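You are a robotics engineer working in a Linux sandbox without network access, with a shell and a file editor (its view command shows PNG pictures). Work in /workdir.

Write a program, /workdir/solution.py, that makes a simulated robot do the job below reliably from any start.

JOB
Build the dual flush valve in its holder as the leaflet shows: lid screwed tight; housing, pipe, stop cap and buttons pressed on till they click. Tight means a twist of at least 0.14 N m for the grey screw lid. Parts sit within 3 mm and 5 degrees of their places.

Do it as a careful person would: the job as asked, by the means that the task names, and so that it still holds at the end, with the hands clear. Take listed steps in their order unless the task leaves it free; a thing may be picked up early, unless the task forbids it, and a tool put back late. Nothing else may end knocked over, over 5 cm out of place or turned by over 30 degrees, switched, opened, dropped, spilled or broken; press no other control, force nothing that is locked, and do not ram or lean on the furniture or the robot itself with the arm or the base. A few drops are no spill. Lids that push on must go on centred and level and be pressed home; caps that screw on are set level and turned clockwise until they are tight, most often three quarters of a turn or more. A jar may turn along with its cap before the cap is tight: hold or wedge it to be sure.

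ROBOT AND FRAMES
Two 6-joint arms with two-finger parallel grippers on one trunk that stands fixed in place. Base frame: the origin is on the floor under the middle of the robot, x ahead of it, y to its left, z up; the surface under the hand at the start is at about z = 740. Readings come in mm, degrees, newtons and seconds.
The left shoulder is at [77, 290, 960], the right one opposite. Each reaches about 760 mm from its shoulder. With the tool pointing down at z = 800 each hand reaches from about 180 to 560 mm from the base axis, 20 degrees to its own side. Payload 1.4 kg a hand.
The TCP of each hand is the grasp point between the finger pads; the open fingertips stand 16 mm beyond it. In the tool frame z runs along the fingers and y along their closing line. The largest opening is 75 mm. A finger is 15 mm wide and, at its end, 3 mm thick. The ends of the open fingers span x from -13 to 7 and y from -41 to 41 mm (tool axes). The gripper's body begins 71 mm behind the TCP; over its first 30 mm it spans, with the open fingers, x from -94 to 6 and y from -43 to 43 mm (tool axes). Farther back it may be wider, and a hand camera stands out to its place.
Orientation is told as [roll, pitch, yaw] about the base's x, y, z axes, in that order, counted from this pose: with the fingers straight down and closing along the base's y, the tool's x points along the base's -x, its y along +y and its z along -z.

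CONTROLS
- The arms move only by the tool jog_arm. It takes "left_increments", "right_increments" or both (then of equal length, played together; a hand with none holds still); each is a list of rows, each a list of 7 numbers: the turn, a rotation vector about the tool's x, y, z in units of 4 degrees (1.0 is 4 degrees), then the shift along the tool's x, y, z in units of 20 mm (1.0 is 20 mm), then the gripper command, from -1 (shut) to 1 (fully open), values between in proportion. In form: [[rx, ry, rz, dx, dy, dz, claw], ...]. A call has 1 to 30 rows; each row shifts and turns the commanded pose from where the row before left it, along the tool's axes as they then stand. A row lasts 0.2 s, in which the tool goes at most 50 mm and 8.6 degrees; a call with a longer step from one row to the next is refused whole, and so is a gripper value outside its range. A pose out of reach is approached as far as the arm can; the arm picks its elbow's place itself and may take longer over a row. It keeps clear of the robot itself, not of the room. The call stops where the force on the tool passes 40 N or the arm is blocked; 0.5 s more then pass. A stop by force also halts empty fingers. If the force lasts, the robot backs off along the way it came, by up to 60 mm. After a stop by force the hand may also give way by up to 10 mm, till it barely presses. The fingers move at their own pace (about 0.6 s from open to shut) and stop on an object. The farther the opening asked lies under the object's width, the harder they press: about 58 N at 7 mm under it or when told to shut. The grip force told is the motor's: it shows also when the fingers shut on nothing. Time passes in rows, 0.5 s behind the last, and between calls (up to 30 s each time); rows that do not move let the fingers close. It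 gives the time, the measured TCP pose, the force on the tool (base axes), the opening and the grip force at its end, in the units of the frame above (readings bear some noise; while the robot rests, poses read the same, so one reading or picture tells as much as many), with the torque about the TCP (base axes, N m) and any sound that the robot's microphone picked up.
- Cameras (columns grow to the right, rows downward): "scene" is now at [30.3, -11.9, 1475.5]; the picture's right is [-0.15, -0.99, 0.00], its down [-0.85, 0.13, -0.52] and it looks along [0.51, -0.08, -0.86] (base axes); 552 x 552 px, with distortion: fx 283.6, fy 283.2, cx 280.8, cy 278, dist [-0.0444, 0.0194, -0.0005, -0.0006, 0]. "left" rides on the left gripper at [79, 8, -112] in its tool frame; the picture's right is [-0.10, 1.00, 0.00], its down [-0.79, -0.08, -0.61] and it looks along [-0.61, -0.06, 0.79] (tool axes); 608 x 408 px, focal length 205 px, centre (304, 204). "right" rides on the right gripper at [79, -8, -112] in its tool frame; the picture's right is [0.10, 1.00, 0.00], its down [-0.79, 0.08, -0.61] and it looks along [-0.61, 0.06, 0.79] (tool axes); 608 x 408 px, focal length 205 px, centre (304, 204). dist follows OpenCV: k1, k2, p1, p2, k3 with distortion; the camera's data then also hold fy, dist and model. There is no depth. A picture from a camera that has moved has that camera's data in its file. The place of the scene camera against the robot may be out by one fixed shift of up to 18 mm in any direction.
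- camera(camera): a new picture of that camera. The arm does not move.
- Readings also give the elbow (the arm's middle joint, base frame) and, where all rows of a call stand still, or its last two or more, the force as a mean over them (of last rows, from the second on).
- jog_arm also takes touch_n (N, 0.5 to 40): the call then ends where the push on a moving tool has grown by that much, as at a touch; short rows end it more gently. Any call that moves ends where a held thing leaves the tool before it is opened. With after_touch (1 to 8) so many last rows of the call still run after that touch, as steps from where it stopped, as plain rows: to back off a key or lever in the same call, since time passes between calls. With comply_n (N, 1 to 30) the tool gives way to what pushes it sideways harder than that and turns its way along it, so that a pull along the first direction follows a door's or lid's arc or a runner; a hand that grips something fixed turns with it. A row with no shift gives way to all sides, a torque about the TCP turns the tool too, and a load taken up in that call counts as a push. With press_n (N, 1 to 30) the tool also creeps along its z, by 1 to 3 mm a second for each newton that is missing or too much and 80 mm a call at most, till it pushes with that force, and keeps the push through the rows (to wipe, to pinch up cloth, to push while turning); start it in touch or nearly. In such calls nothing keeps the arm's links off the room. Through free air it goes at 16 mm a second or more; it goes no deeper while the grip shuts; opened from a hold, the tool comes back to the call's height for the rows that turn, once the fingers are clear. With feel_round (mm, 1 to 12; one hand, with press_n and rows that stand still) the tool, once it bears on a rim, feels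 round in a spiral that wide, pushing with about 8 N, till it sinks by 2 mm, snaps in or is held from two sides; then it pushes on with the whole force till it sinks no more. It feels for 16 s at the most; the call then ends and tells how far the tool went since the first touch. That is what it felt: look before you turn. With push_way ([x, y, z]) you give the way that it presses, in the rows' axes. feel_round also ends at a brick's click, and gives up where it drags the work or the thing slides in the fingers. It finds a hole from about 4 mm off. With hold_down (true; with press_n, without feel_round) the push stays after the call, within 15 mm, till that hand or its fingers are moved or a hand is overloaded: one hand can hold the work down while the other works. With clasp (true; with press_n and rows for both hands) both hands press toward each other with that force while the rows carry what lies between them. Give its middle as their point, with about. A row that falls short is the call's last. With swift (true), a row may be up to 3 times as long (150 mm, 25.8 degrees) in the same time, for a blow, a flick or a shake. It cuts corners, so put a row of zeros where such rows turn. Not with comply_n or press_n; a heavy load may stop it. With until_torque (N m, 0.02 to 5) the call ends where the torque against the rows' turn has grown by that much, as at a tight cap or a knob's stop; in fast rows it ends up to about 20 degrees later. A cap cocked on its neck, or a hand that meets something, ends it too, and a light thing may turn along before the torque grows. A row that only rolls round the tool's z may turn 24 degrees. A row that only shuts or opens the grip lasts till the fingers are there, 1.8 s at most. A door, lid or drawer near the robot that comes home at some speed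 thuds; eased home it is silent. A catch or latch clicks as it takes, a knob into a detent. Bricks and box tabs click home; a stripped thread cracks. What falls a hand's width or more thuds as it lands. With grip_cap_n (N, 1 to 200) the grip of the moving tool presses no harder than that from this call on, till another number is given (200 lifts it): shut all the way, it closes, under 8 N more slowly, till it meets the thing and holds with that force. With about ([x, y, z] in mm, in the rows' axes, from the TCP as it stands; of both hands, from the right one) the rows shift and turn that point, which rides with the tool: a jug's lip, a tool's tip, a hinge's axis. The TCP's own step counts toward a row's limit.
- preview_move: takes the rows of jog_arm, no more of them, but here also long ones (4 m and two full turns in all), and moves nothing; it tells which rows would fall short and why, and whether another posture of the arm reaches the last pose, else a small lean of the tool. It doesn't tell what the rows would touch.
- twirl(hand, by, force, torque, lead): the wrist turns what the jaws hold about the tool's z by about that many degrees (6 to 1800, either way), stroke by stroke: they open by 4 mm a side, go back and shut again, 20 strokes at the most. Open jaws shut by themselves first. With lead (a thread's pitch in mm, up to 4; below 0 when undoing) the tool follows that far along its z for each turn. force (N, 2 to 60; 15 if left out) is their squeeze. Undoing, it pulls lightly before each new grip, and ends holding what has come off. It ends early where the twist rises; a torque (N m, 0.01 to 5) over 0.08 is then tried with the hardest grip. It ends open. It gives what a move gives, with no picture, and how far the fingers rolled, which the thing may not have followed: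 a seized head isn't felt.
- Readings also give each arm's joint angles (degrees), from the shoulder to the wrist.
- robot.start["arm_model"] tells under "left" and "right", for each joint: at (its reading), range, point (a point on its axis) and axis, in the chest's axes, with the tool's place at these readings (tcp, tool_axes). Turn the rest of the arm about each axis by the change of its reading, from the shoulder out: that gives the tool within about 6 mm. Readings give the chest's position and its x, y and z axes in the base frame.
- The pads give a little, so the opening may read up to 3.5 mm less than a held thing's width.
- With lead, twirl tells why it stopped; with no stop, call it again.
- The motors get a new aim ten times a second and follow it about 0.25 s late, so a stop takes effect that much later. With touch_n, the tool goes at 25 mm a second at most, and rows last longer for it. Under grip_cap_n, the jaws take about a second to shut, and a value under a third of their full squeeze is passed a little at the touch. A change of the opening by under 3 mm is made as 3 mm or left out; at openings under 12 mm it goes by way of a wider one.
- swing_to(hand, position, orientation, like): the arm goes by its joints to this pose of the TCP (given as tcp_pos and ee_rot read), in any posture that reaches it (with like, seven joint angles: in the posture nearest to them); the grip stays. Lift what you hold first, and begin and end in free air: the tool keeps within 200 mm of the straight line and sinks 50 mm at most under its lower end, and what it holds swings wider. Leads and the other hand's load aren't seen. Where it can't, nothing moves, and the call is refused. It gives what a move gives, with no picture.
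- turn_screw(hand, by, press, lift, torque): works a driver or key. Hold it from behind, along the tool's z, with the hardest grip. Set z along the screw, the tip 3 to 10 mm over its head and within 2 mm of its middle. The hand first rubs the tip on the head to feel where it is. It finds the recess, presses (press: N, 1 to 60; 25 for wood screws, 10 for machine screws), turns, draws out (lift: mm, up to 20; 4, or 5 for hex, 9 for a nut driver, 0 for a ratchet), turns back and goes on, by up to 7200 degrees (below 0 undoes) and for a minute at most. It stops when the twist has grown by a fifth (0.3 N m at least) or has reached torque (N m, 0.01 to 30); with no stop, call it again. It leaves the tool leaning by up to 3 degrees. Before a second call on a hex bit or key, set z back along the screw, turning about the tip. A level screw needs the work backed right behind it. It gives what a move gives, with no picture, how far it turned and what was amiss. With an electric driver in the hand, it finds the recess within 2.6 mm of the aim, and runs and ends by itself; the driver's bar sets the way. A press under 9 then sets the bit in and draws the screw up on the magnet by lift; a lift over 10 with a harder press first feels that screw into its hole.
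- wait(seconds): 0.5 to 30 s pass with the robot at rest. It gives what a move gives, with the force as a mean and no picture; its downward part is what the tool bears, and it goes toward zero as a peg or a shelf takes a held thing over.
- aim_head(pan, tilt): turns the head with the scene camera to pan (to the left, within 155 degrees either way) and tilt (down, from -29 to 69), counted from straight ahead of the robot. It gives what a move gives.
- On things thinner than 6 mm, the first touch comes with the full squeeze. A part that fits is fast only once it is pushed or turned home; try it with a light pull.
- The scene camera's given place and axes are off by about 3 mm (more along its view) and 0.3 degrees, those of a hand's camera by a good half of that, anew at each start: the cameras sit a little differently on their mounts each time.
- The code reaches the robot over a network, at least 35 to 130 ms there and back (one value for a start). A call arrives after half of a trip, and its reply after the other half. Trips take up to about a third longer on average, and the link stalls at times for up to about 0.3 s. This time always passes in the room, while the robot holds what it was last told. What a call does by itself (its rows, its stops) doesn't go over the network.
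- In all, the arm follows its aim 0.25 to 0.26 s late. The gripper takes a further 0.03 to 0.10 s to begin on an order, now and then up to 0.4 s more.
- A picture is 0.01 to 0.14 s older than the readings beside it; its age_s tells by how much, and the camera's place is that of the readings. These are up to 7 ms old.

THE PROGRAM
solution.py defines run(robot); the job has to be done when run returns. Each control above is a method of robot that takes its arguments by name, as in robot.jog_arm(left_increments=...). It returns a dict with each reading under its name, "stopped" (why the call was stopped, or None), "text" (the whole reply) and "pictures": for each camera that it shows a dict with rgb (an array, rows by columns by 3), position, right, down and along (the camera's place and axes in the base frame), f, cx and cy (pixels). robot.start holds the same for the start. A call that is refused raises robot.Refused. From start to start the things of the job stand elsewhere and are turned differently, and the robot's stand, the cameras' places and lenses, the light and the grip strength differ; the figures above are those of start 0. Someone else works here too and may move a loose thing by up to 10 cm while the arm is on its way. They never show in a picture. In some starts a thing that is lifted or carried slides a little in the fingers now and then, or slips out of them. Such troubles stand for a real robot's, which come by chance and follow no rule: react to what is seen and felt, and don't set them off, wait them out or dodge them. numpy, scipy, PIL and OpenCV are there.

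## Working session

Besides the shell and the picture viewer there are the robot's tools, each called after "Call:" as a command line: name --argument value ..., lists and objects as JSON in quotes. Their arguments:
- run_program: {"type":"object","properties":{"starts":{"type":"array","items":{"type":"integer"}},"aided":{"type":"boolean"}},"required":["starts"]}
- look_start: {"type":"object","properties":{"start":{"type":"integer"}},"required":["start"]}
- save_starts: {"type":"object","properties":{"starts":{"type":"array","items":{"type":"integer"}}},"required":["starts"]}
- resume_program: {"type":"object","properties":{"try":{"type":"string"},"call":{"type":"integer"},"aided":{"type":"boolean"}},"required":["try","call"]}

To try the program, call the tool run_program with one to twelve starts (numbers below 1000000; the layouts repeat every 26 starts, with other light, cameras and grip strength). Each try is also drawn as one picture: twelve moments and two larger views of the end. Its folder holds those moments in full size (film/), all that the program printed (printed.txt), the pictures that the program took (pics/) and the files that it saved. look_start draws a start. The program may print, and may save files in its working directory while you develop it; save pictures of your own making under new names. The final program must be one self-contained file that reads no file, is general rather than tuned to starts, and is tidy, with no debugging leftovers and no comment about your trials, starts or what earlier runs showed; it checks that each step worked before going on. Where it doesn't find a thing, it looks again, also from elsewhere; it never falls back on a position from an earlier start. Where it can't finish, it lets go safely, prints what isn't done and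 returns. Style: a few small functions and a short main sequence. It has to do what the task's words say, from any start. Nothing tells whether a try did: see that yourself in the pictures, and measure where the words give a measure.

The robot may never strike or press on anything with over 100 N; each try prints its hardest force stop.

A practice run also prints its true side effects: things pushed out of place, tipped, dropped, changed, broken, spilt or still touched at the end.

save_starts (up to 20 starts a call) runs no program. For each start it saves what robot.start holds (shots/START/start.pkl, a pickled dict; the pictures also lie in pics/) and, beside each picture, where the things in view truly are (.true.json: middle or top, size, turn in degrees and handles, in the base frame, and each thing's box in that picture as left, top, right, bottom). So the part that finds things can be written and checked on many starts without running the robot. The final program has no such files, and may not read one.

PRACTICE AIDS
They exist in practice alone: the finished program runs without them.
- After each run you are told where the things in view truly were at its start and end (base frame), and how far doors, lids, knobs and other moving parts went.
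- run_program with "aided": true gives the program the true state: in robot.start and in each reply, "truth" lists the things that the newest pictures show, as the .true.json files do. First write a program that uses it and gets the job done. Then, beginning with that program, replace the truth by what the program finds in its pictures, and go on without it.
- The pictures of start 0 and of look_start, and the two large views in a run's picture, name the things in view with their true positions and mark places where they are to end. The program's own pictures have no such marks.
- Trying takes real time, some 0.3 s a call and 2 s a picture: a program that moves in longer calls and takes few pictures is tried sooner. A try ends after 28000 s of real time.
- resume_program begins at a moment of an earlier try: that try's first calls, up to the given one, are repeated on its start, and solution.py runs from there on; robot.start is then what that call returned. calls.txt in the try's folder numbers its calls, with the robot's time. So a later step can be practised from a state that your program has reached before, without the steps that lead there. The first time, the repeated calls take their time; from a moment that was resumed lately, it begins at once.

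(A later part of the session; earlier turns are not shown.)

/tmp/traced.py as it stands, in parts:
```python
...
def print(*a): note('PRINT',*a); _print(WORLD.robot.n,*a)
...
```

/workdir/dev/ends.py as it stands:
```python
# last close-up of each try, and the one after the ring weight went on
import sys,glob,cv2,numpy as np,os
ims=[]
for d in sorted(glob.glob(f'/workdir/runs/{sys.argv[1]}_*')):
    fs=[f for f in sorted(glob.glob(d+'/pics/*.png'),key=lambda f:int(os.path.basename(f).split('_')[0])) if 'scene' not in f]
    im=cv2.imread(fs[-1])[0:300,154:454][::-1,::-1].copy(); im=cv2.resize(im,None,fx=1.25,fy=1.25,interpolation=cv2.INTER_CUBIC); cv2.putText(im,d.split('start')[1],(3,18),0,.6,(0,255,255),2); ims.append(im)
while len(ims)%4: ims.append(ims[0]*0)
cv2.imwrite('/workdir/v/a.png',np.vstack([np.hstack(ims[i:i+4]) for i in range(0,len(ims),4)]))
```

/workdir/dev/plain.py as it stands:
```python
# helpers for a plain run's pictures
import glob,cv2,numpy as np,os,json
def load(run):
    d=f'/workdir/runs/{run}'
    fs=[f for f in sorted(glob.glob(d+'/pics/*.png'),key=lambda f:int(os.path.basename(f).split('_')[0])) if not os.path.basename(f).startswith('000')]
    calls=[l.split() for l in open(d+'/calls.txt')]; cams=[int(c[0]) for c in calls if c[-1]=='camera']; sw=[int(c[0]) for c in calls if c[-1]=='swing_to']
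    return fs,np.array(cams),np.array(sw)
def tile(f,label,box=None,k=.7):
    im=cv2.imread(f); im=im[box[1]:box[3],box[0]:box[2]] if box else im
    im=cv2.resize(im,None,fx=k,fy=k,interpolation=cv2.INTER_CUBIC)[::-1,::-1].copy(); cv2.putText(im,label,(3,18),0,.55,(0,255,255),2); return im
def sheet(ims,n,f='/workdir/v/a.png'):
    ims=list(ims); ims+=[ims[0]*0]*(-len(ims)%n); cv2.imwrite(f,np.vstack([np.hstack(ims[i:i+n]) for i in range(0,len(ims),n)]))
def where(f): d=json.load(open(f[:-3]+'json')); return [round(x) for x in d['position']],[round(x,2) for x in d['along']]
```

Call:
run_program --starts '[167,168,169,170,171,172,173,174,175,176,177,178]'

```text
start 167: the program ran to its end; ended at 1589 s after 731 calls; force stops 0; side effects: none; picture: runs/048_start167/film.png
truly, at the start (base frame, mm): valve seat middle [592.0, -54.0, 798.0], turned 171.0 degrees; red seal washer middle [475.0, -210.0, 758.0], turned -94.0 degrees; grey lift tube middle [635.0, 27.0, 788.0], turned -83.0 degrees; blue float middle [240.0, -243.0, 755.0], turned -36.0 degrees; steel ring weight middle [378.0, -91.0, 744.0], turned -147.0 degrees; green float middle [359.0, -443.0, 754.0], turned -151.0 degrees; white valve housing middle [547.0, 122.0, 768.0], turned 8.0 degrees; black overflow pipe middle [467.0, -323.0, 808.0], turned -94.0 degrees; yellow stop cap middle [374.0, -217.0, 747.0], turned 23.0 degrees; grey screw lid middle [286.0, -37.0, 751.0], turned 73.0 degrees; large flush button middle [423.0, 76.0, 748.0], turned -63.0 degrees; small flush button middle [604.0, 246.0, 748.0], turned 155.0 degrees; peg board middle [471.0, -268.0, 757.0], turned -94.0 degrees
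truly, at the end (base frame, mm): valve seat middle [447.0, -53.0, 806.0], turned -91.0 degrees; grey lift tube middle [447.0, -50.0, 830.0], turned -69.0 degrees; green float middle [449.0, -2.0, 820.0], turned -63.0 degrees; white valve housing middle [447.0, -50.0, 828.0], turned 88.0 degrees; black overflow pipe middle [447.0, -97.0, 831.0], turned -21.0 degrees; yellow stop cap middle [448.0, -2.0, 862.0], turned 35.0 degrees; grey screw lid middle [447.0, -50.0, 886.0], turned -90.0 degrees; large flush button middle [447.0, -39.0, 898.0], turned -91.0 degrees; small flush button middle [447.0, -65.0, 898.0], turned -90.0 degrees; peg board middle [471.0, -268.0, 757.0], turned -94.0 degrees
Trying again: the valve seat does not sit right.
The valve is built.

start 168: the program ran to its end; ended at 1212 s after 600 calls; force stops 0; side effects: none; picture: runs/048_start168/film.png
truly, at the start (base frame, mm): valve seat middle [363.0, -202.0, 798.0], turned -171.0 degrees; red seal washer middle [557.0, -309.0, 758.0], turned -100.0 degrees; grey lift tube middle [689.0, -275.0, 788.0], turned -4.0 degrees; blue float middle [639.0, -123.0, 755.0], turned -57.0 degrees; steel ring weight middle [419.0, -470.0, 744.0], turned -54.0 degrees; green float middle [400.0, -277.0, 754.0], turned -123.0 degrees; white valve housing middle [580.0, 64.0, 768.0], turned 8.0 degrees; black overflow pipe middle [537.0, -420.0, 808.0], turned -100.0 degrees; yellow stop cap middle [312.0, -319.0, 747.0], turned -62.0 degrees; grey screw lid middle [383.0, -86.0, 751.0], turned 128.0 degrees; large flush button middle [401.0, 62.0, 748.0], turned 133.0 degrees; small flush button middle [344.0, 82.0, 748.0], turned -165.0 degrees; peg board middle [547.0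, -366.0, 757.0], turned -100.0 degrees
truly, at the end (base frame, mm): valve seat middle [497.0, -153.0, 806.0], turned -90.0 degrees; red seal washer middle [497.0, -150.0, 780.0], turned -111.0 degrees; grey lift tube middle [497.0, -150.0, 830.0], turned 31.0 degrees; blue float middle [497.0, -150.0, 825.0], turned -38.0 degrees; green float middle [497.0, -102.0, 820.0], turned -34.0 degrees; white valve housing middle [497.0, -150.0, 828.0], turned -180.0 degrees; black overflow pipe middle [498.0, -197.0, 831.0], turned -10.0 degrees; yellow stop cap middle [497.0, -102.0, 862.0], turned 118.0 degrees; grey screw lid middle [497.0, -150.0, 886.0], turned -89.0 degrees; large flush button middle [497.0, -140.0, 898.0], turned -90.0 degrees; small flush button middle [497.0, -165.0, 898.0], turned -89.0 degrees
The valve is built.

start 169: the program ran to its end; ended at 1564 s after 734 calls; force stops 0; side effects: none; picture: runs/048_start169/film.png
truly, at the start (base frame, mm): valve seat middle [601.0, 120.0, 798.0], turned -120.0 degrees; red seal washer middle [506.0, -226.0, 758.0], turned -87.0 degrees; grey lift tube middle [622.0, -73.0, 755.0], turned -96.0 degrees; blue float middle [408.0, -249.0, 755.0], turned 176.0 degrees; steel ring weight middle [650.0, -261.0, 744.0], turned 164.0 degrees; green float middle [319.0, 2.0, 754.0], turned 84.0 degrees; white valve housing middle [396.0, 187.0, 768.0], turned -110.0 degrees; black overflow pipe middle [513.0, -339.0, 808.0], turned -87.0 degrees; yellow stop cap middle [600.0, -407.0, 747.0], turned 177.0 degrees; grey screw lid middle [406.0, 59.0, 751.0], turned 6.0 degrees; large flush button middle [503.0, 323.0, 748.0], turned 140.0 degrees; small flush button middle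 [481.0, 177.0, 748.0], turned 47.0 degrees; peg board middle [510.0, -284.0, 757.0], turned -87.0 degrees
truly, at the end (base frame, mm): valve seat middle [497.0, -53.0, 806.0], turned -91.0 degrees; grey lift tube middle [498.0, -50.0, 830.0], turned -18.0 degrees; green float middle [498.0, -3.0, 820.0], turned 88.0 degrees; white valve housing middle [497.0, -50.0, 828.0], turned 89.0 degrees; black overflow pipe middle [497.0, -97.0, 831.0], turned -24.0 degrees; yellow stop cap middle [498.0, -2.0, 862.0], turned -107.0 degrees; grey screw lid middle [497.0, -50.0, 886.0], turned -92.0 degrees; large flush button middle [498.0, -40.0, 898.0], turned -92.0 degrees; small flush button middle [497.0, -65.0, 898.0], turned -92.0 degrees
The valve is built.

start 170: the program ran to its end; ended at 1359 s after 638 calls; force stops 0; side effects: none; picture: runs/048_start170/film.png
truly, at the start (base frame, mm): valve seat middle [255.0, 99.0, 798.0], turned -125.0 degrees; red seal washer middle [528.0, -269.0, 758.0], turned -94.0 degrees; grey lift tube middle [323.0, -380.0, 788.0], turned -78.0 degrees; blue float middle [581.0, -187.0, 755.0], turned -141.0 degrees; steel ring weight middle [411.0, -283.0, 744.0], turned -141.0 degrees; green float middle [343.0, -49.0, 754.0], turned 57.0 degrees; white valve housing middle [507.0, 81.0, 768.0], turned 179.0 degrees; black overflow pipe middle [521.0, -382.0, 808.0], turned -94.0 degrees; yellow stop cap middle [651.0, -228.0, 747.0], turned -174.0 degrees; grey screw lid middle [384.0, 39.0, 751.0], turned 104.0 degrees; large flush button middle [591.0, -33.0, 748.0], turned -92.0 degrees; small flush button middle [515.0, -63.0, 748.0], turned 22.0 degrees; peg board middle [524.0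, -327.0, 757.0], turned -94.0 degrees
truly, at the end (base frame, mm): valve seat middle [447.0, -104.0, 806.0], turned -90.0 degrees; grey lift tube middle [446.0, -100.0, 830.0], turned -4.0 degrees; blue float middle [446.0, -100.0, 825.0], turned -86.0 degrees; green float middle [447.0, -53.0, 820.0], turned 59.0 degrees; white valve housing middle [447.0, -101.0, 828.0], turned -91.0 degrees; black overflow pipe middle [447.0, -148.0, 831.0], turned -18.0 degrees; yellow stop cap middle [447.0, -53.0, 862.0], turned -174.0 degrees; grey screw lid middle [447.0, -101.0, 886.0], turned -90.0 degrees; large flush button middle [447.0, -90.0, 898.0], turned -90.0 degrees; small flush button middle [447.0, -116.0, 898.0], turned -89.0 degrees
Trying again: the small button is not where it was.
The valve is built.

start 171: the program ran to its end; ended at 1348 s after 612 calls; force stops 0; side effects: none; picture: runs/048_start171/film.png
truly, at the start (base frame, mm): valve seat middle [559.0, -239.0, 798.0], turned 24.0 degrees; red seal washer middle [364.0, -303.0, 758.0], turned -135.0 degrees; grey lift tube middle [326.0, -491.0, 788.0], turned 52.0 degrees; blue float middle [429.0, -355.0, 755.0], turned 131.0 degrees; steel ring weight middle [312.0, -36.0, 744.0], turned -104.0 degrees; green float middle [242.0, -121.0, 754.0], turned -58.0 degrees; white valve housing middle [476.0, 41.0, 768.0], turned 136.0 degrees; black overflow pipe middle [284.0, -383.0, 808.0], turned -135.0 degrees; yellow stop cap middle [316.0, -216.0, 747.0], turned 53.0 degrees; grey screw lid middle [673.0, 219.0, 751.0], turned -104.0 degrees; large flush button middle [722.0, -110.0, 748.0], turned 100.0 degrees; small flush button middle [544.0, -89.0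, 748.0], turned -33.0 degrees; peg board middle [323.0, -344.0, 757.0], turned -135.0 degrees
truly, at the end (base frame, mm): valve seat middle [420.0, -142.0, 806.0], turned -136.0 degrees; red seal washer middle [423.0, -140.0, 780.0], turned -32.0 degrees; grey lift tube middle [423.0, -140.0, 830.0], turned -114.0 degrees; green float middle [457.0, -107.0, 820.0], turned -14.0 degrees; white valve housing middle [422.0, -140.0, 828.0], turned -137.0 degrees; black overflow pipe middle [388.0, -172.0, 831.0], turned -106.0 degrees; yellow stop cap middle [457.0, -107.0, 862.0], turned 112.0 degrees; grey screw lid middle [422.0, -140.0, 886.0], turned -137.0 degrees; large flush button middle [798.0, -62.0, 748.0], turned -56.0 degrees; small flush button middle [411.0, -150.0, 898.0], turned -137.0 degrees; peg board middle [325.0, -345.0, 757.0], turned -134.0 degrees; valve carton middle [355.0, -779.0, 790.0], turned -141.0 degrees
Trying again: the fingers missed the large button.
Trying again: no arm can bring the large button to its place.
Trying again: no arm can bring the large button to its place.
Trying again: no arm can bring the large button to its place.
Trying again: no arm can bring the large button to its place.
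Trying again: no arm can bring the large button to its place.
Trying again: no arm can bring the large button to its place.
Trying again: no arm can bring the large button to its place.
Trying again: no arm can bring the large button to its place.
Trying again: no arm can bring the large button to its place.
Trying again: no arm can bring the large button to its place.
Trying again: no arm can bring the large button to its place.
Stopped: the large button was not found.
Not done: large button

start 172: the program ran to its end; ended at 1521 s after 704 calls; force stops 0; side effects: none; picture: runs/048_start172/film.png
truly, at the start (base frame, mm): valve seat middle [610.0, 36.0, 798.0], turned 115.0 degrees; red seal washer middle [594.0, -190.0, 758.0], turned -115.0 degrees; grey lift tube middle [386.0, -276.0, 788.0], turned 93.0 degrees; blue float middle [400.0, -100.0, 755.0], turned 1.0 degrees; steel ring weight middle [338.0, -415.0, 744.0], turned -169.0 degrees; green float middle [638.0, -424.0, 754.0], turned -26.0 degrees; white valve housing middle [446.0, 129.0, 768.0], turned -31.0 degrees; black overflow pipe middle [545.0, -292.0, 808.0], turned -115.0 degrees; yellow stop cap middle [405.0, -412.0, 747.0], turned -29.0 degrees; grey screw lid middle [313.0, -81.0, 751.0], turned 4.0 degrees; large flush button middle [705.0, 242.0, 748.0], turned 119.0 degrees; small flush button middle [420.0, 15.0, 748.0], turned -140.0 degrees; peg board middle [569.0, -242.0, 757.0], turned -115.0 degrees
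truly, at the end (base frame, mm): valve seat middle [497.0, -104.0, 806.0], turned -91.0 degrees; grey lift tube middle [497.0, -101.0, 830.0], turned 106.0 degrees; blue float middle [498.0, -100.0, 825.0], turned -179.0 degrees; green float middle [497.0, -53.0, 820.0], turned -63.0 degrees; white valve housing middle [497.0, -101.0, 828.0], turned 179.0 degrees; black overflow pipe middle [496.0, -148.0, 831.0], turned -40.0 degrees; yellow stop cap middle [498.0, -53.0, 862.0], turned 59.0 degrees; grey screw lid middle [497.0, -101.0, 886.0], turned -90.0 degrees; large flush button middle [497.0, -90.0, 898.0], turned -90.0 degrees; small flush button middle [497.0, -116.0, 898.0], turned -91.0 degrees
The valve is built.

start 173: the program ran to its end; ended at 1695 s after 761 calls; force stops 0; side effects: none; picture: runs/048_start173/film.png
truly, at the start (base frame, mm): valve seat middle [302.0, 1.0, 798.0], turned -55.0 degrees; red seal washer middle [492.0, -244.0, 758.0], turned -159.0 degrees; grey lift tube middle [516.0, 56.0, 755.0], turned -46.0 degrees; blue float middle [389.0, 74.0, 755.0], turned -109.0 degrees; steel ring weight middle [256.0, -229.0, 744.0], turned -64.0 degrees; green float middle [196.0, -424.0, 754.0], turned -113.0 degrees; white valve housing middle [661.0, -31.0, 768.0], turned -133.0 degrees; black overflow pipe middle [387.0, -286.0, 808.0], turned -159.0 degrees; yellow stop cap middle [180.0, -243.0, 747.0], turned -160.0 degrees; grey screw lid middle [459.0, 221.0, 751.0], turned 135.0 degrees; large flush button middle [541.0, -93.0, 748.0], turned -163.0 degrees; small flush button middle [564.0, 210.0, 748.0], turned -124.0 degrees; valve carton middle [355.0, -709.0, 790.0], turned -141.0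 degrees; peg board middle [438.0, -266.0, 757.0], turned -159.0 degrees
truly, at the end (base frame, mm): valve seat middle [420.0, -71.0, 806.0], turned -136.0 degrees; red seal washer middle [422.0, -69.0, 780.0], turned 156.0 degrees; grey lift tube middle [423.0, -69.0, 830.0], turned -82.0 degrees; green float middle [457.0, -36.0, 820.0], turned -42.0 degrees; white valve housing middle [422.0, -69.0, 828.0], turned 134.0 degrees; black overflow pipe middle [389.0, -102.0, 831.0], turned -130.0 degrees; yellow stop cap middle [457.0, -35.0, 862.0], turned -26.0 degrees; grey screw lid middle [422.0, -69.0, 886.0], turned -136.0 degrees; large flush button middle [430.0, -61.0, 898.0], turned -135.0 degrees; small flush button middle [411.0, -80.0, 898.0], turned -135.0 degrees; valve carton middle [355.0, -709.0, 790.0], turned -141.0 degrees; peg board middle [438.0, -266.0, 757.0], turned -158.0 degrees
The valve is built.

start 174: the program ran to its end; ended at 1301 s after 620 calls; force stops 0; side effects: none; picture: runs/048_start174/film.png
truly, at the start (base frame, mm): valve seat middle [370.0, 153.0, 798.0], turned 173.0 degrees; red seal washer middle [614.0, -148.0, 758.0], turned -98.0 degrees; grey lift tube middle [288.0, -336.0, 788.0], turned 134.0 degrees; blue float middle [308.0, -160.0, 755.0], turned 130.0 degrees; steel ring weight middle [481.0, -183.0, 744.0], turned 124.0 degrees; green float middle [446.0, -261.0, 754.0], turned 6.0 degrees; white valve housing middle [306.0, 338.0, 768.0], turned -121.0 degrees; black overflow pipe middle [597.0, -260.0, 808.0], turned -98.0 degrees; yellow stop cap middle [315.0, -99.0, 747.0], turned 61.0 degrees; grey screw lid middle [618.0, -5.0, 751.0], turned 41.0 degrees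; large flush button middle [273.0, 7.0, 748.0], turned -169.0 degrees; small flush button middle [530.0, 280.0, 748.0], turned 129.0 degrees; peg board middle [605.0, -205.0, 757.0], turned -98.0 degrees
truly, at the end (base frame, mm): valve seat middle [447.0, -53.0, 806.0], turned -91.0 degrees; grey lift tube middle [447.0, -50.0, 830.0], turned 58.0 degrees; green float middle [448.0, -3.0, 820.0], turned 89.0 degrees; white valve housing middle [447.0, -50.0, 828.0], turned 179.0 degrees; black overflow pipe middle [446.0, -97.0, 831.0], turned -26.0 degrees; yellow stop cap middle [448.0, -2.0, 862.0], turned 73.0 degrees; grey screw lid middle [447.0, -50.0, 886.0], turned -90.0 degrees; large flush button middle [447.0, -40.0, 898.0], turned -89.0 degrees; small flush button middle [447.0, -66.0, 898.0], turned -89.0 degrees
Trying again: the small button is not where it was.
The valve is built.

start 175: the program ran to its end; ended at 1313 s after 642 calls; force stops 0; side effects: none; picture: runs/048_start175/film.png
truly, at the start (base frame, mm): valve seat middle [348.0, 214.0, 798.0], turned 172.0 degrees; red seal washer middle [511.0, -325.0, 758.0], turned -76.0 degrees; grey lift tube middle [285.0, -360.0, 788.0], turned 148.0 degrees; blue float middle [480.0, -222.0, 755.0], turned 36.0 degrees; steel ring weight middle [373.0, -472.0, 744.0], turned 141.0 degrees; green float middle [432.0, -367.0, 754.0], turned 136.0 degrees; white valve housing middle [509.0, 54.0, 768.0], turned 151.0 degrees; black overflow pipe middle [538.0, -435.0, 808.0], turned -76.0 degrees; yellow stop cap middle [575.0, -233.0, 747.0], turned 145.0 degrees; grey screw lid middle [544.0, -139.0, 751.0], turned 4.0 degrees; large flush button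 middle [243.0, 163.0, 748.0], turned 71.0 degrees; small flush button middle [307.0, 56.0, 748.0], turned -11.0 degrees; peg board middle [525.0, -381.0, 757.0], turned -76.0 degrees
truly, at the end (base frame, mm): valve seat middle [397.0, -153.0, 806.0], turned -91.0 degrees; red seal washer middle [397.0, -151.0, 780.0], turned 164.0 degrees; grey lift tube middle [398.0, -150.0, 830.0], turned -154.0 degrees; blue float middle [398.0, -150.0, 825.0], turned -8.0 degrees; steel ring weight middle [398.0, -150.0, 845.0], turned 96.0 degrees; green float middle [399.0, -102.0, 820.0], turned -45.0 degrees; white valve housing middle [397.0, -150.0, 828.0], turned 179.0 degrees; black overflow pipe middle [397.0, -197.0, 831.0], turned 14.0 degrees; yellow stop cap middle [398.0, -102.0, 862.0], turned 130.0 degrees; grey screw lid middle [397.0, -150.0, 886.0], turned -91.0 degrees; large flush button middle [398.0, -140.0, 898.0], turned -90.0 degrees; small flush button middle [397.0, -165.0, 898.0], turned -90.0 degrees; peg board middle [523.0, -380.0, 757.0], turned -76.0 degrees
Trying again: the screw lid lies differently.
The valve is built.

start 176: the program ran to its end; ended at 1355 s after 656 calls; force stops 0; side effects: none; picture: runs/048_start176/film.png
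truly, at the start (base frame, mm): valve seat middle [493.0, 145.0, 798.0], turned -20.0 degrees; red seal washer middle [450.0, -215.0, 758.0], turned -92.0 degrees; grey lift tube middle [618.0, -285.0, 788.0], turned -45.0 degrees; blue float middle [352.0, -175.0, 755.0], turned 12.0 degrees; steel ring weight middle [288.0, -216.0, 744.0], turned 110.0 degrees; green float middle [552.0, -86.0, 754.0], turned 126.0 degrees; white valve housing middle [360.0, 235.0, 768.0], turned -95.0 degrees; black overflow pipe middle [445.0, -328.0, 808.0], turned -92.0 degrees; yellow stop cap middle [345.0, -71.0, 747.0], turned 124.0 degrees; grey screw lid middle [591.0, 37.0, 751.0], turned -104.0 degrees; large flush button middle [291.0, -27.0, 748.0], turned 70.0 degrees; small flush button middle [287.0, 30.0, 748.0], turned 96.0 degrees; peg board middle [447.0, -273.0, 757.0], turned -92.0 degrees
truly, at the end (base frame, mm): valve seat middle [447.0, -52.0, 806.0], turned -90.0 degrees; grey lift tube middle [447.0, -49.0, 830.0], turned -14.0 degrees; green float middle [448.0, -2.0, 820.0], turned 112.0 degrees; white valve housing middle [447.0, -49.0, 828.0], turned 89.0 degrees; black overflow pipe middle [447.0, -96.0, 831.0], turned -16.0 degrees; yellow stop cap middle [447.0, -1.0, 862.0], turned -85.0 degrees; grey screw lid middle [447.0, -49.0, 886.0], turned -91.0 degrees; large flush button middle [447.0, -39.0, 898.0], turned -90.0 degrees; small flush button middle [447.0, -65.0, 898.0], turned -89.0 degrees; peg board middle [448.0, -273.0, 757.0], turned -92.0 degrees
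Trying again: the blue float is not where it was.
The valve is built.

start 177: the program ran to its end; ended at 1253 s after 601 calls; force stops 0; side effects: none; picture: runs/048_start177/film.png
truly, at the start (base frame, mm): valve seat middle [496.0, -38.0, 798.0], turned -80.0 degrees; red seal washer middle [642.0, -295.0, 758.0], turned -76.0 degrees; grey lift tube middle [527.0, -560.0, 788.0], turned 60.0 degrees; blue float middle [532.0, -460.0, 755.0], turned 161.0 degrees; steel ring weight middle [368.0, -152.0, 744.0], turned 172.0 degrees; green float middle [315.0, -196.0, 754.0], turned -91.0 degrees; white valve housing middle [503.0, 131.0, 768.0], turned -30.0 degrees; black overflow pipe middle [669.0, -404.0, 808.0], turned -76.0 degrees; yellow stop cap middle [536.0, -337.0, 747.0], turned -123.0 degrees; grey screw lid middle [629.0, -103.0, 751.0], turned -136.0 degrees; large flush button middle [639.0, 74.0, 748.0], turned 180.0 degrees; small flush button middle [370.0, -11.0, 748.0], turned -179.0 degrees; peg board middle [656.0, -351.0, 757.0], turned -76.0 degrees
truly, at the end (base frame, mm): valve seat middle [497.0, -203.0, 806.0], turned -89.0 degrees; red seal washer middle [497.0, -201.0, 780.0], turned -17.0 degrees; grey lift tube middle [497.0, -200.0, 830.0], turned 92.0 degrees; blue float middle [497.0, -200.0, 825.0], turned -19.0 degrees; green float middle [497.0, -153.0, 820.0], turned 14.0 degrees; white valve housing middle [497.0, -200.0, 828.0], turned -179.0 degrees; black overflow pipe middle [498.0, -247.0, 831.0], turned 30.0 degrees; yellow stop cap middle [496.0, -152.0, 862.0], turned -108.0 degrees; grey screw lid middle [497.0, -200.0, 886.0], turned -89.0 degrees; large flush button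 middle [497.0, -190.0, 898.0], turned -89.0 degrees; small flush button middle [497.0, -216.0, 898.0], turned -88.0 degrees
The valve is built.

start 178: the program ran to its end; ended at 1298 s after 620 calls; force stops 0; side effects: none; picture: runs/048_start178/film.png
truly, at the start (base frame, mm): valve seat middle [580.0, 63.0, 798.0], turned -132.0 degrees; red seal washer middle [523.0, -228.0, 758.0], turned -78.0 degrees; grey lift tube middle [342.0, -187.0, 788.0], turned 83.0 degrees; blue float middle [615.0, -61.0, 755.0], turned 35.0 degrees; steel ring weight middle [494.0, -473.0, 744.0], turned -82.0 degrees; green float middle [651.0, -253.0, 754.0], turned -157.0 degrees; white valve housing middle [578.0, 199.0, 768.0], turned -155.0 degrees; black overflow pipe middle [546.0, -339.0, 808.0], turned -78.0 degrees; yellow stop cap middle [381.0, -285.0, 747.0], turned 23.0 degrees; grey screw lid middle [358.0, 30.0, 751.0], turned 8.0 degrees; large flush button middle [379.0, 208.0, 748.0], turned 45.0 degrees; small flush button middle [477.0, 310.0, 748.0], turned -164.0 degrees; peg board middle [535.0, -285.0, 757.0], turned -78.0 degrees
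truly, at the end (base frame, mm): valve seat middle [497.0, -103.0, 806.0], turned -91.0 degrees; grey lift tube middle [497.0, -100.0, 830.0], turned 23.0 degrees; green float middle [497.0, -53.0, 820.0], turned -67.0 degrees; white valve housing middle [497.0, -100.0, 828.0], turned 89.0 degrees; black overflow pipe middle [496.0, -147.0, 831.0], turned -4.0 degrees; yellow stop cap middle [498.0, -52.0, 862.0], turned 99.0 degrees; grey screw lid middle [497.0, -100.0, 886.0], turned -91.0 degrees; large flush button middle [497.0, -90.0, 898.0], turned -92.0 degrees; small flush button middle [497.0, -115.0, 898.0], turned -90.0 degrees
The valve is built.
```

```bash
cd /workdir && cmp solution.py /tmp/solution_048.py; python dev/ends.py 048 && cp v/a.png v/b.png && python - <<'E'
import sys; sys.path.insert(0,'dev')
from plain import *
fs,cams,sw=load('048_start171')
print(len(fs),len(cams),cams[-26:],sw[-4:])
ims=[]
for f,c in list(zip(fs,cams))[-20:-8]:
    print(c,f.split('/')[-1],where(f))
    ims.append(tile(f,str(c),(104,0,504,330),1.0))
sheet(ims,4)
E
```

```text
145 145 [408 507 509 513 516 519 522 524 531 534 540 542 544 547 549 557 562 567
 572 577 582 587 592 597 602 607] [503 504 539 552]
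522 570_right.png ([319, -76, 1023], [0.64, -0.51, -0.58])
524 572_right.png ([323, -74, 1016], [0.64, -0.5, -0.59])
531 579_right.png ([322, -73, 1013], [0.64, -0.5, -0.59])
534 582_right.png ([321, -73, 1004], [0.64, -0.5, -0.58])
540 588_right.png ([321, -74, 1002], [0.65, -0.5, -0.58])
542 590_right.png ([319, -75, 1030], [0.64, -0.5, -0.58])
544 593_right.png ([574, -135, 824], [0.97, 0.24, -0.06])
547 596_right.png ([580, -141, 811], [0.97, 0.22, -0.03])
549 598_right.png ([582, -141, 793], [0.97, 0.23, -0.03])
557 606_right.png ([517, -162, 936], [0.91, 0.36, -0.21])
562 611_right.png ([559, -144, 874], [0.93, 0.37, 0.03])
567 616_right.png ([562, -142, 874], [0.93, 0.37, 0.03])
```

View /workdir/v/a.png

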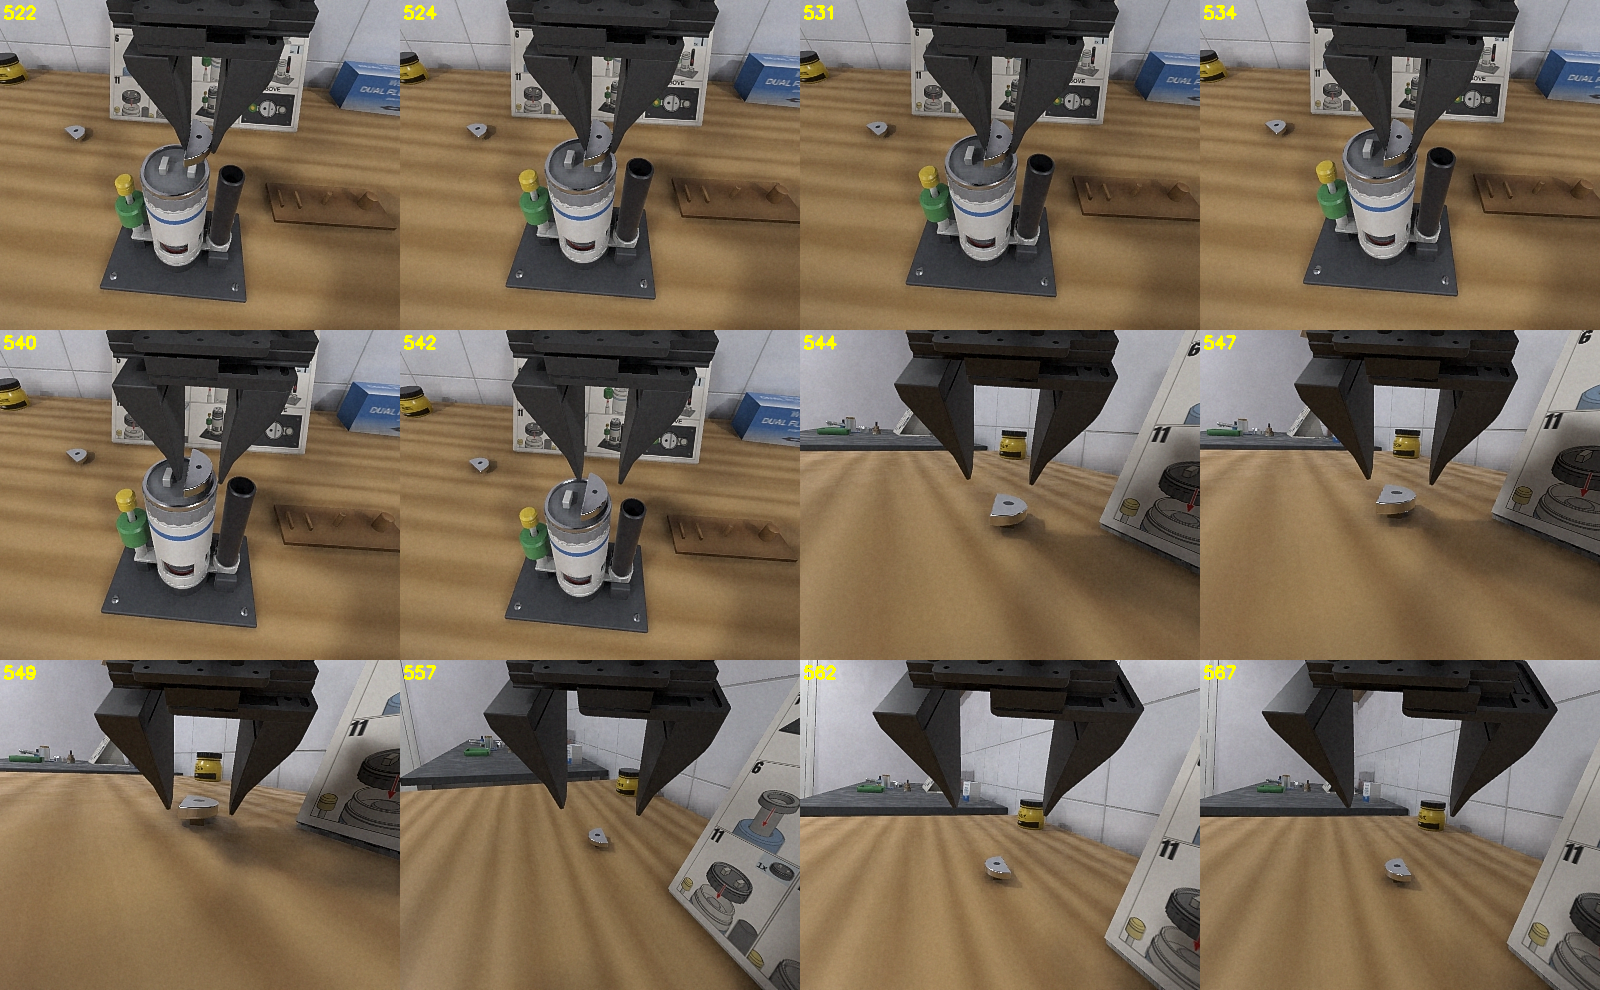

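View /workdir/v/b.png

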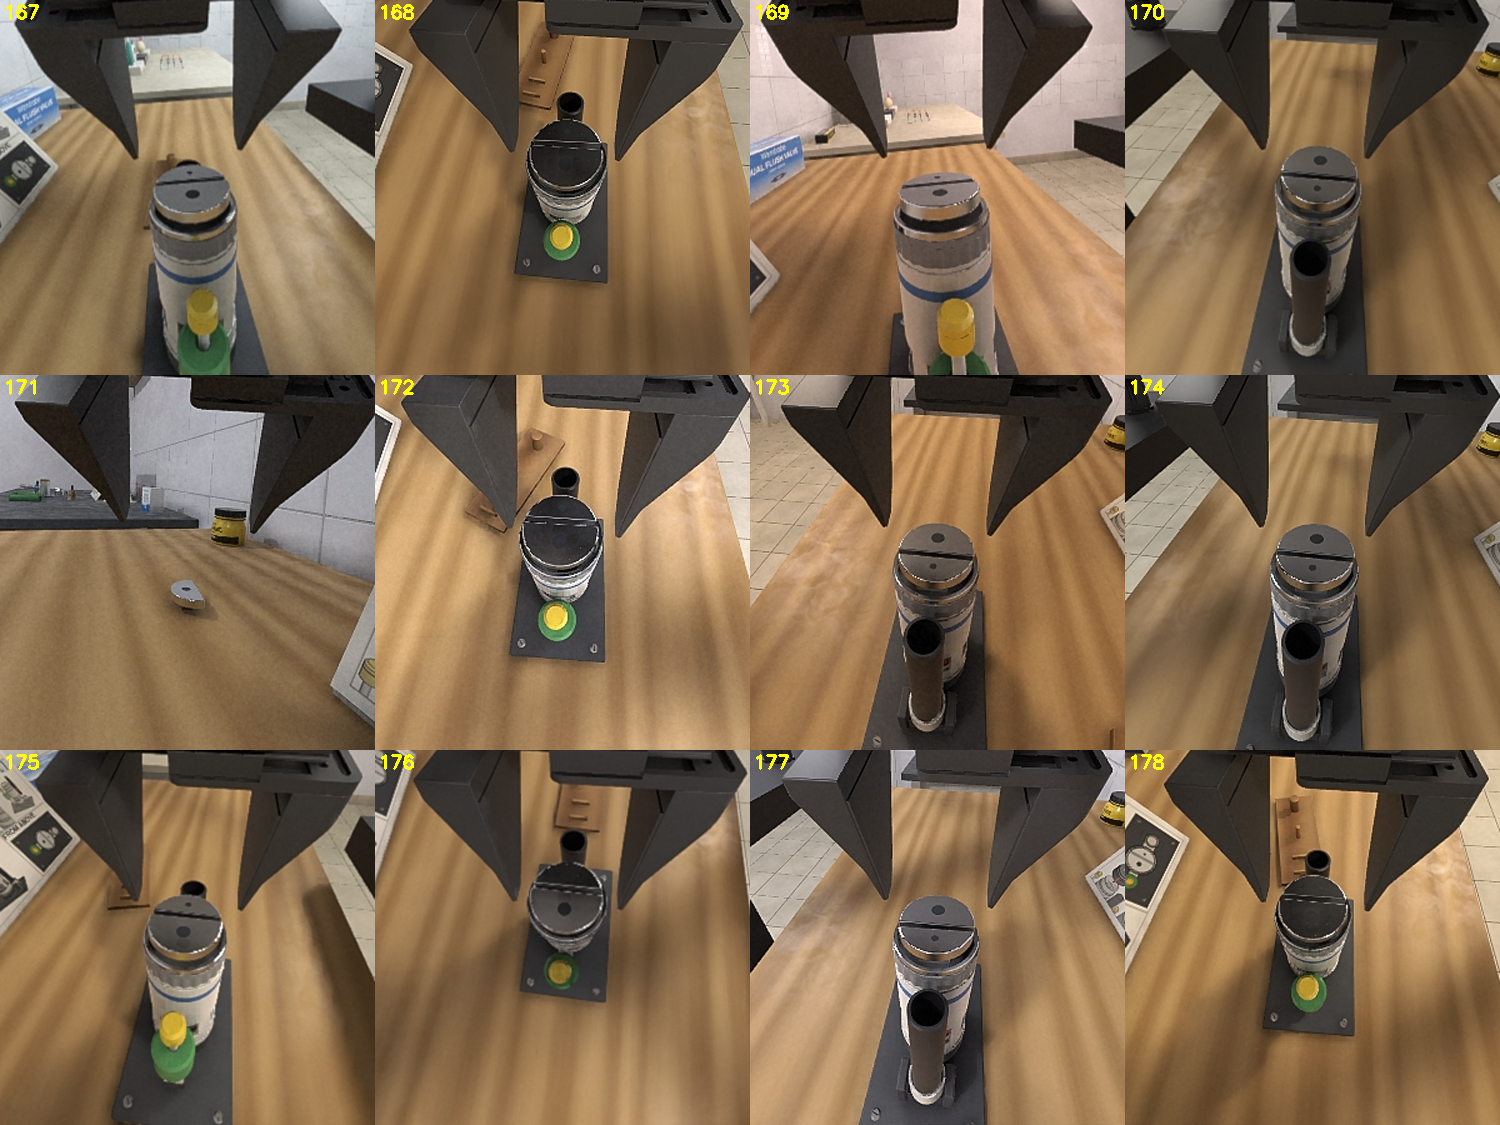

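```bash
cd /workdir && sed -n 542,558p runs/048_start171/calls.txt | tr '\n' ';'; python - <<'E'
import sys; sys.path.insert(0,'dev')
from plain import *
fs,cams,sw=load('048_start171')
ims=[tile(f,str(c),(249,130,359,215),4.6) for f,c in zip(fs,cams) if c in (544,547,549)]
fs,cams,sw=load('045_start145')
sel=[(f,c) for f,c in zip(fs,cams) if where(f)[0][0]>560 and where(f)[0][2]<840 and c>480]
print([(c,where(f)) for f,c in sel])
ims+=[tile(f,'145:'+str(c),(249,130,359,215),4.6) for f,c in sel[-3:]]
sheet(ims,3)
E
```

```text
542 1136.9 s camera;543 1149.7 s jog_arm;544 1149.8 s camera;545 1151.4 s jog_arm;546 1154.0 s jog_arm;547 1154.1 s camera;548 1157.1 s jog_arm;549 1157.2 s camera;550 1158.9 s jog_arm;551 1160.2 s jog_arm;552 1161.0 s swing_to;553 1162.2 s jog_arm;554 1163.4 s jog_arm;555 1165.4 s jog_arm;556 1167.5 s jog_arm;557 1167.6 s camera;558 1178.3 s jog_arm;[(np.int64(624), ([573, -135, 824], [0.97, 0.24, -0.05])), (np.int64(627), ([580, -140, 811], [0.97, 0.23, -0.03])), (np.int64(630), ([581, -143, 793], [0.97, 0.24, -0.04])), (np.int64(633), ([578, -146, 821], [0.97, 0.24, -0.06]))]
```

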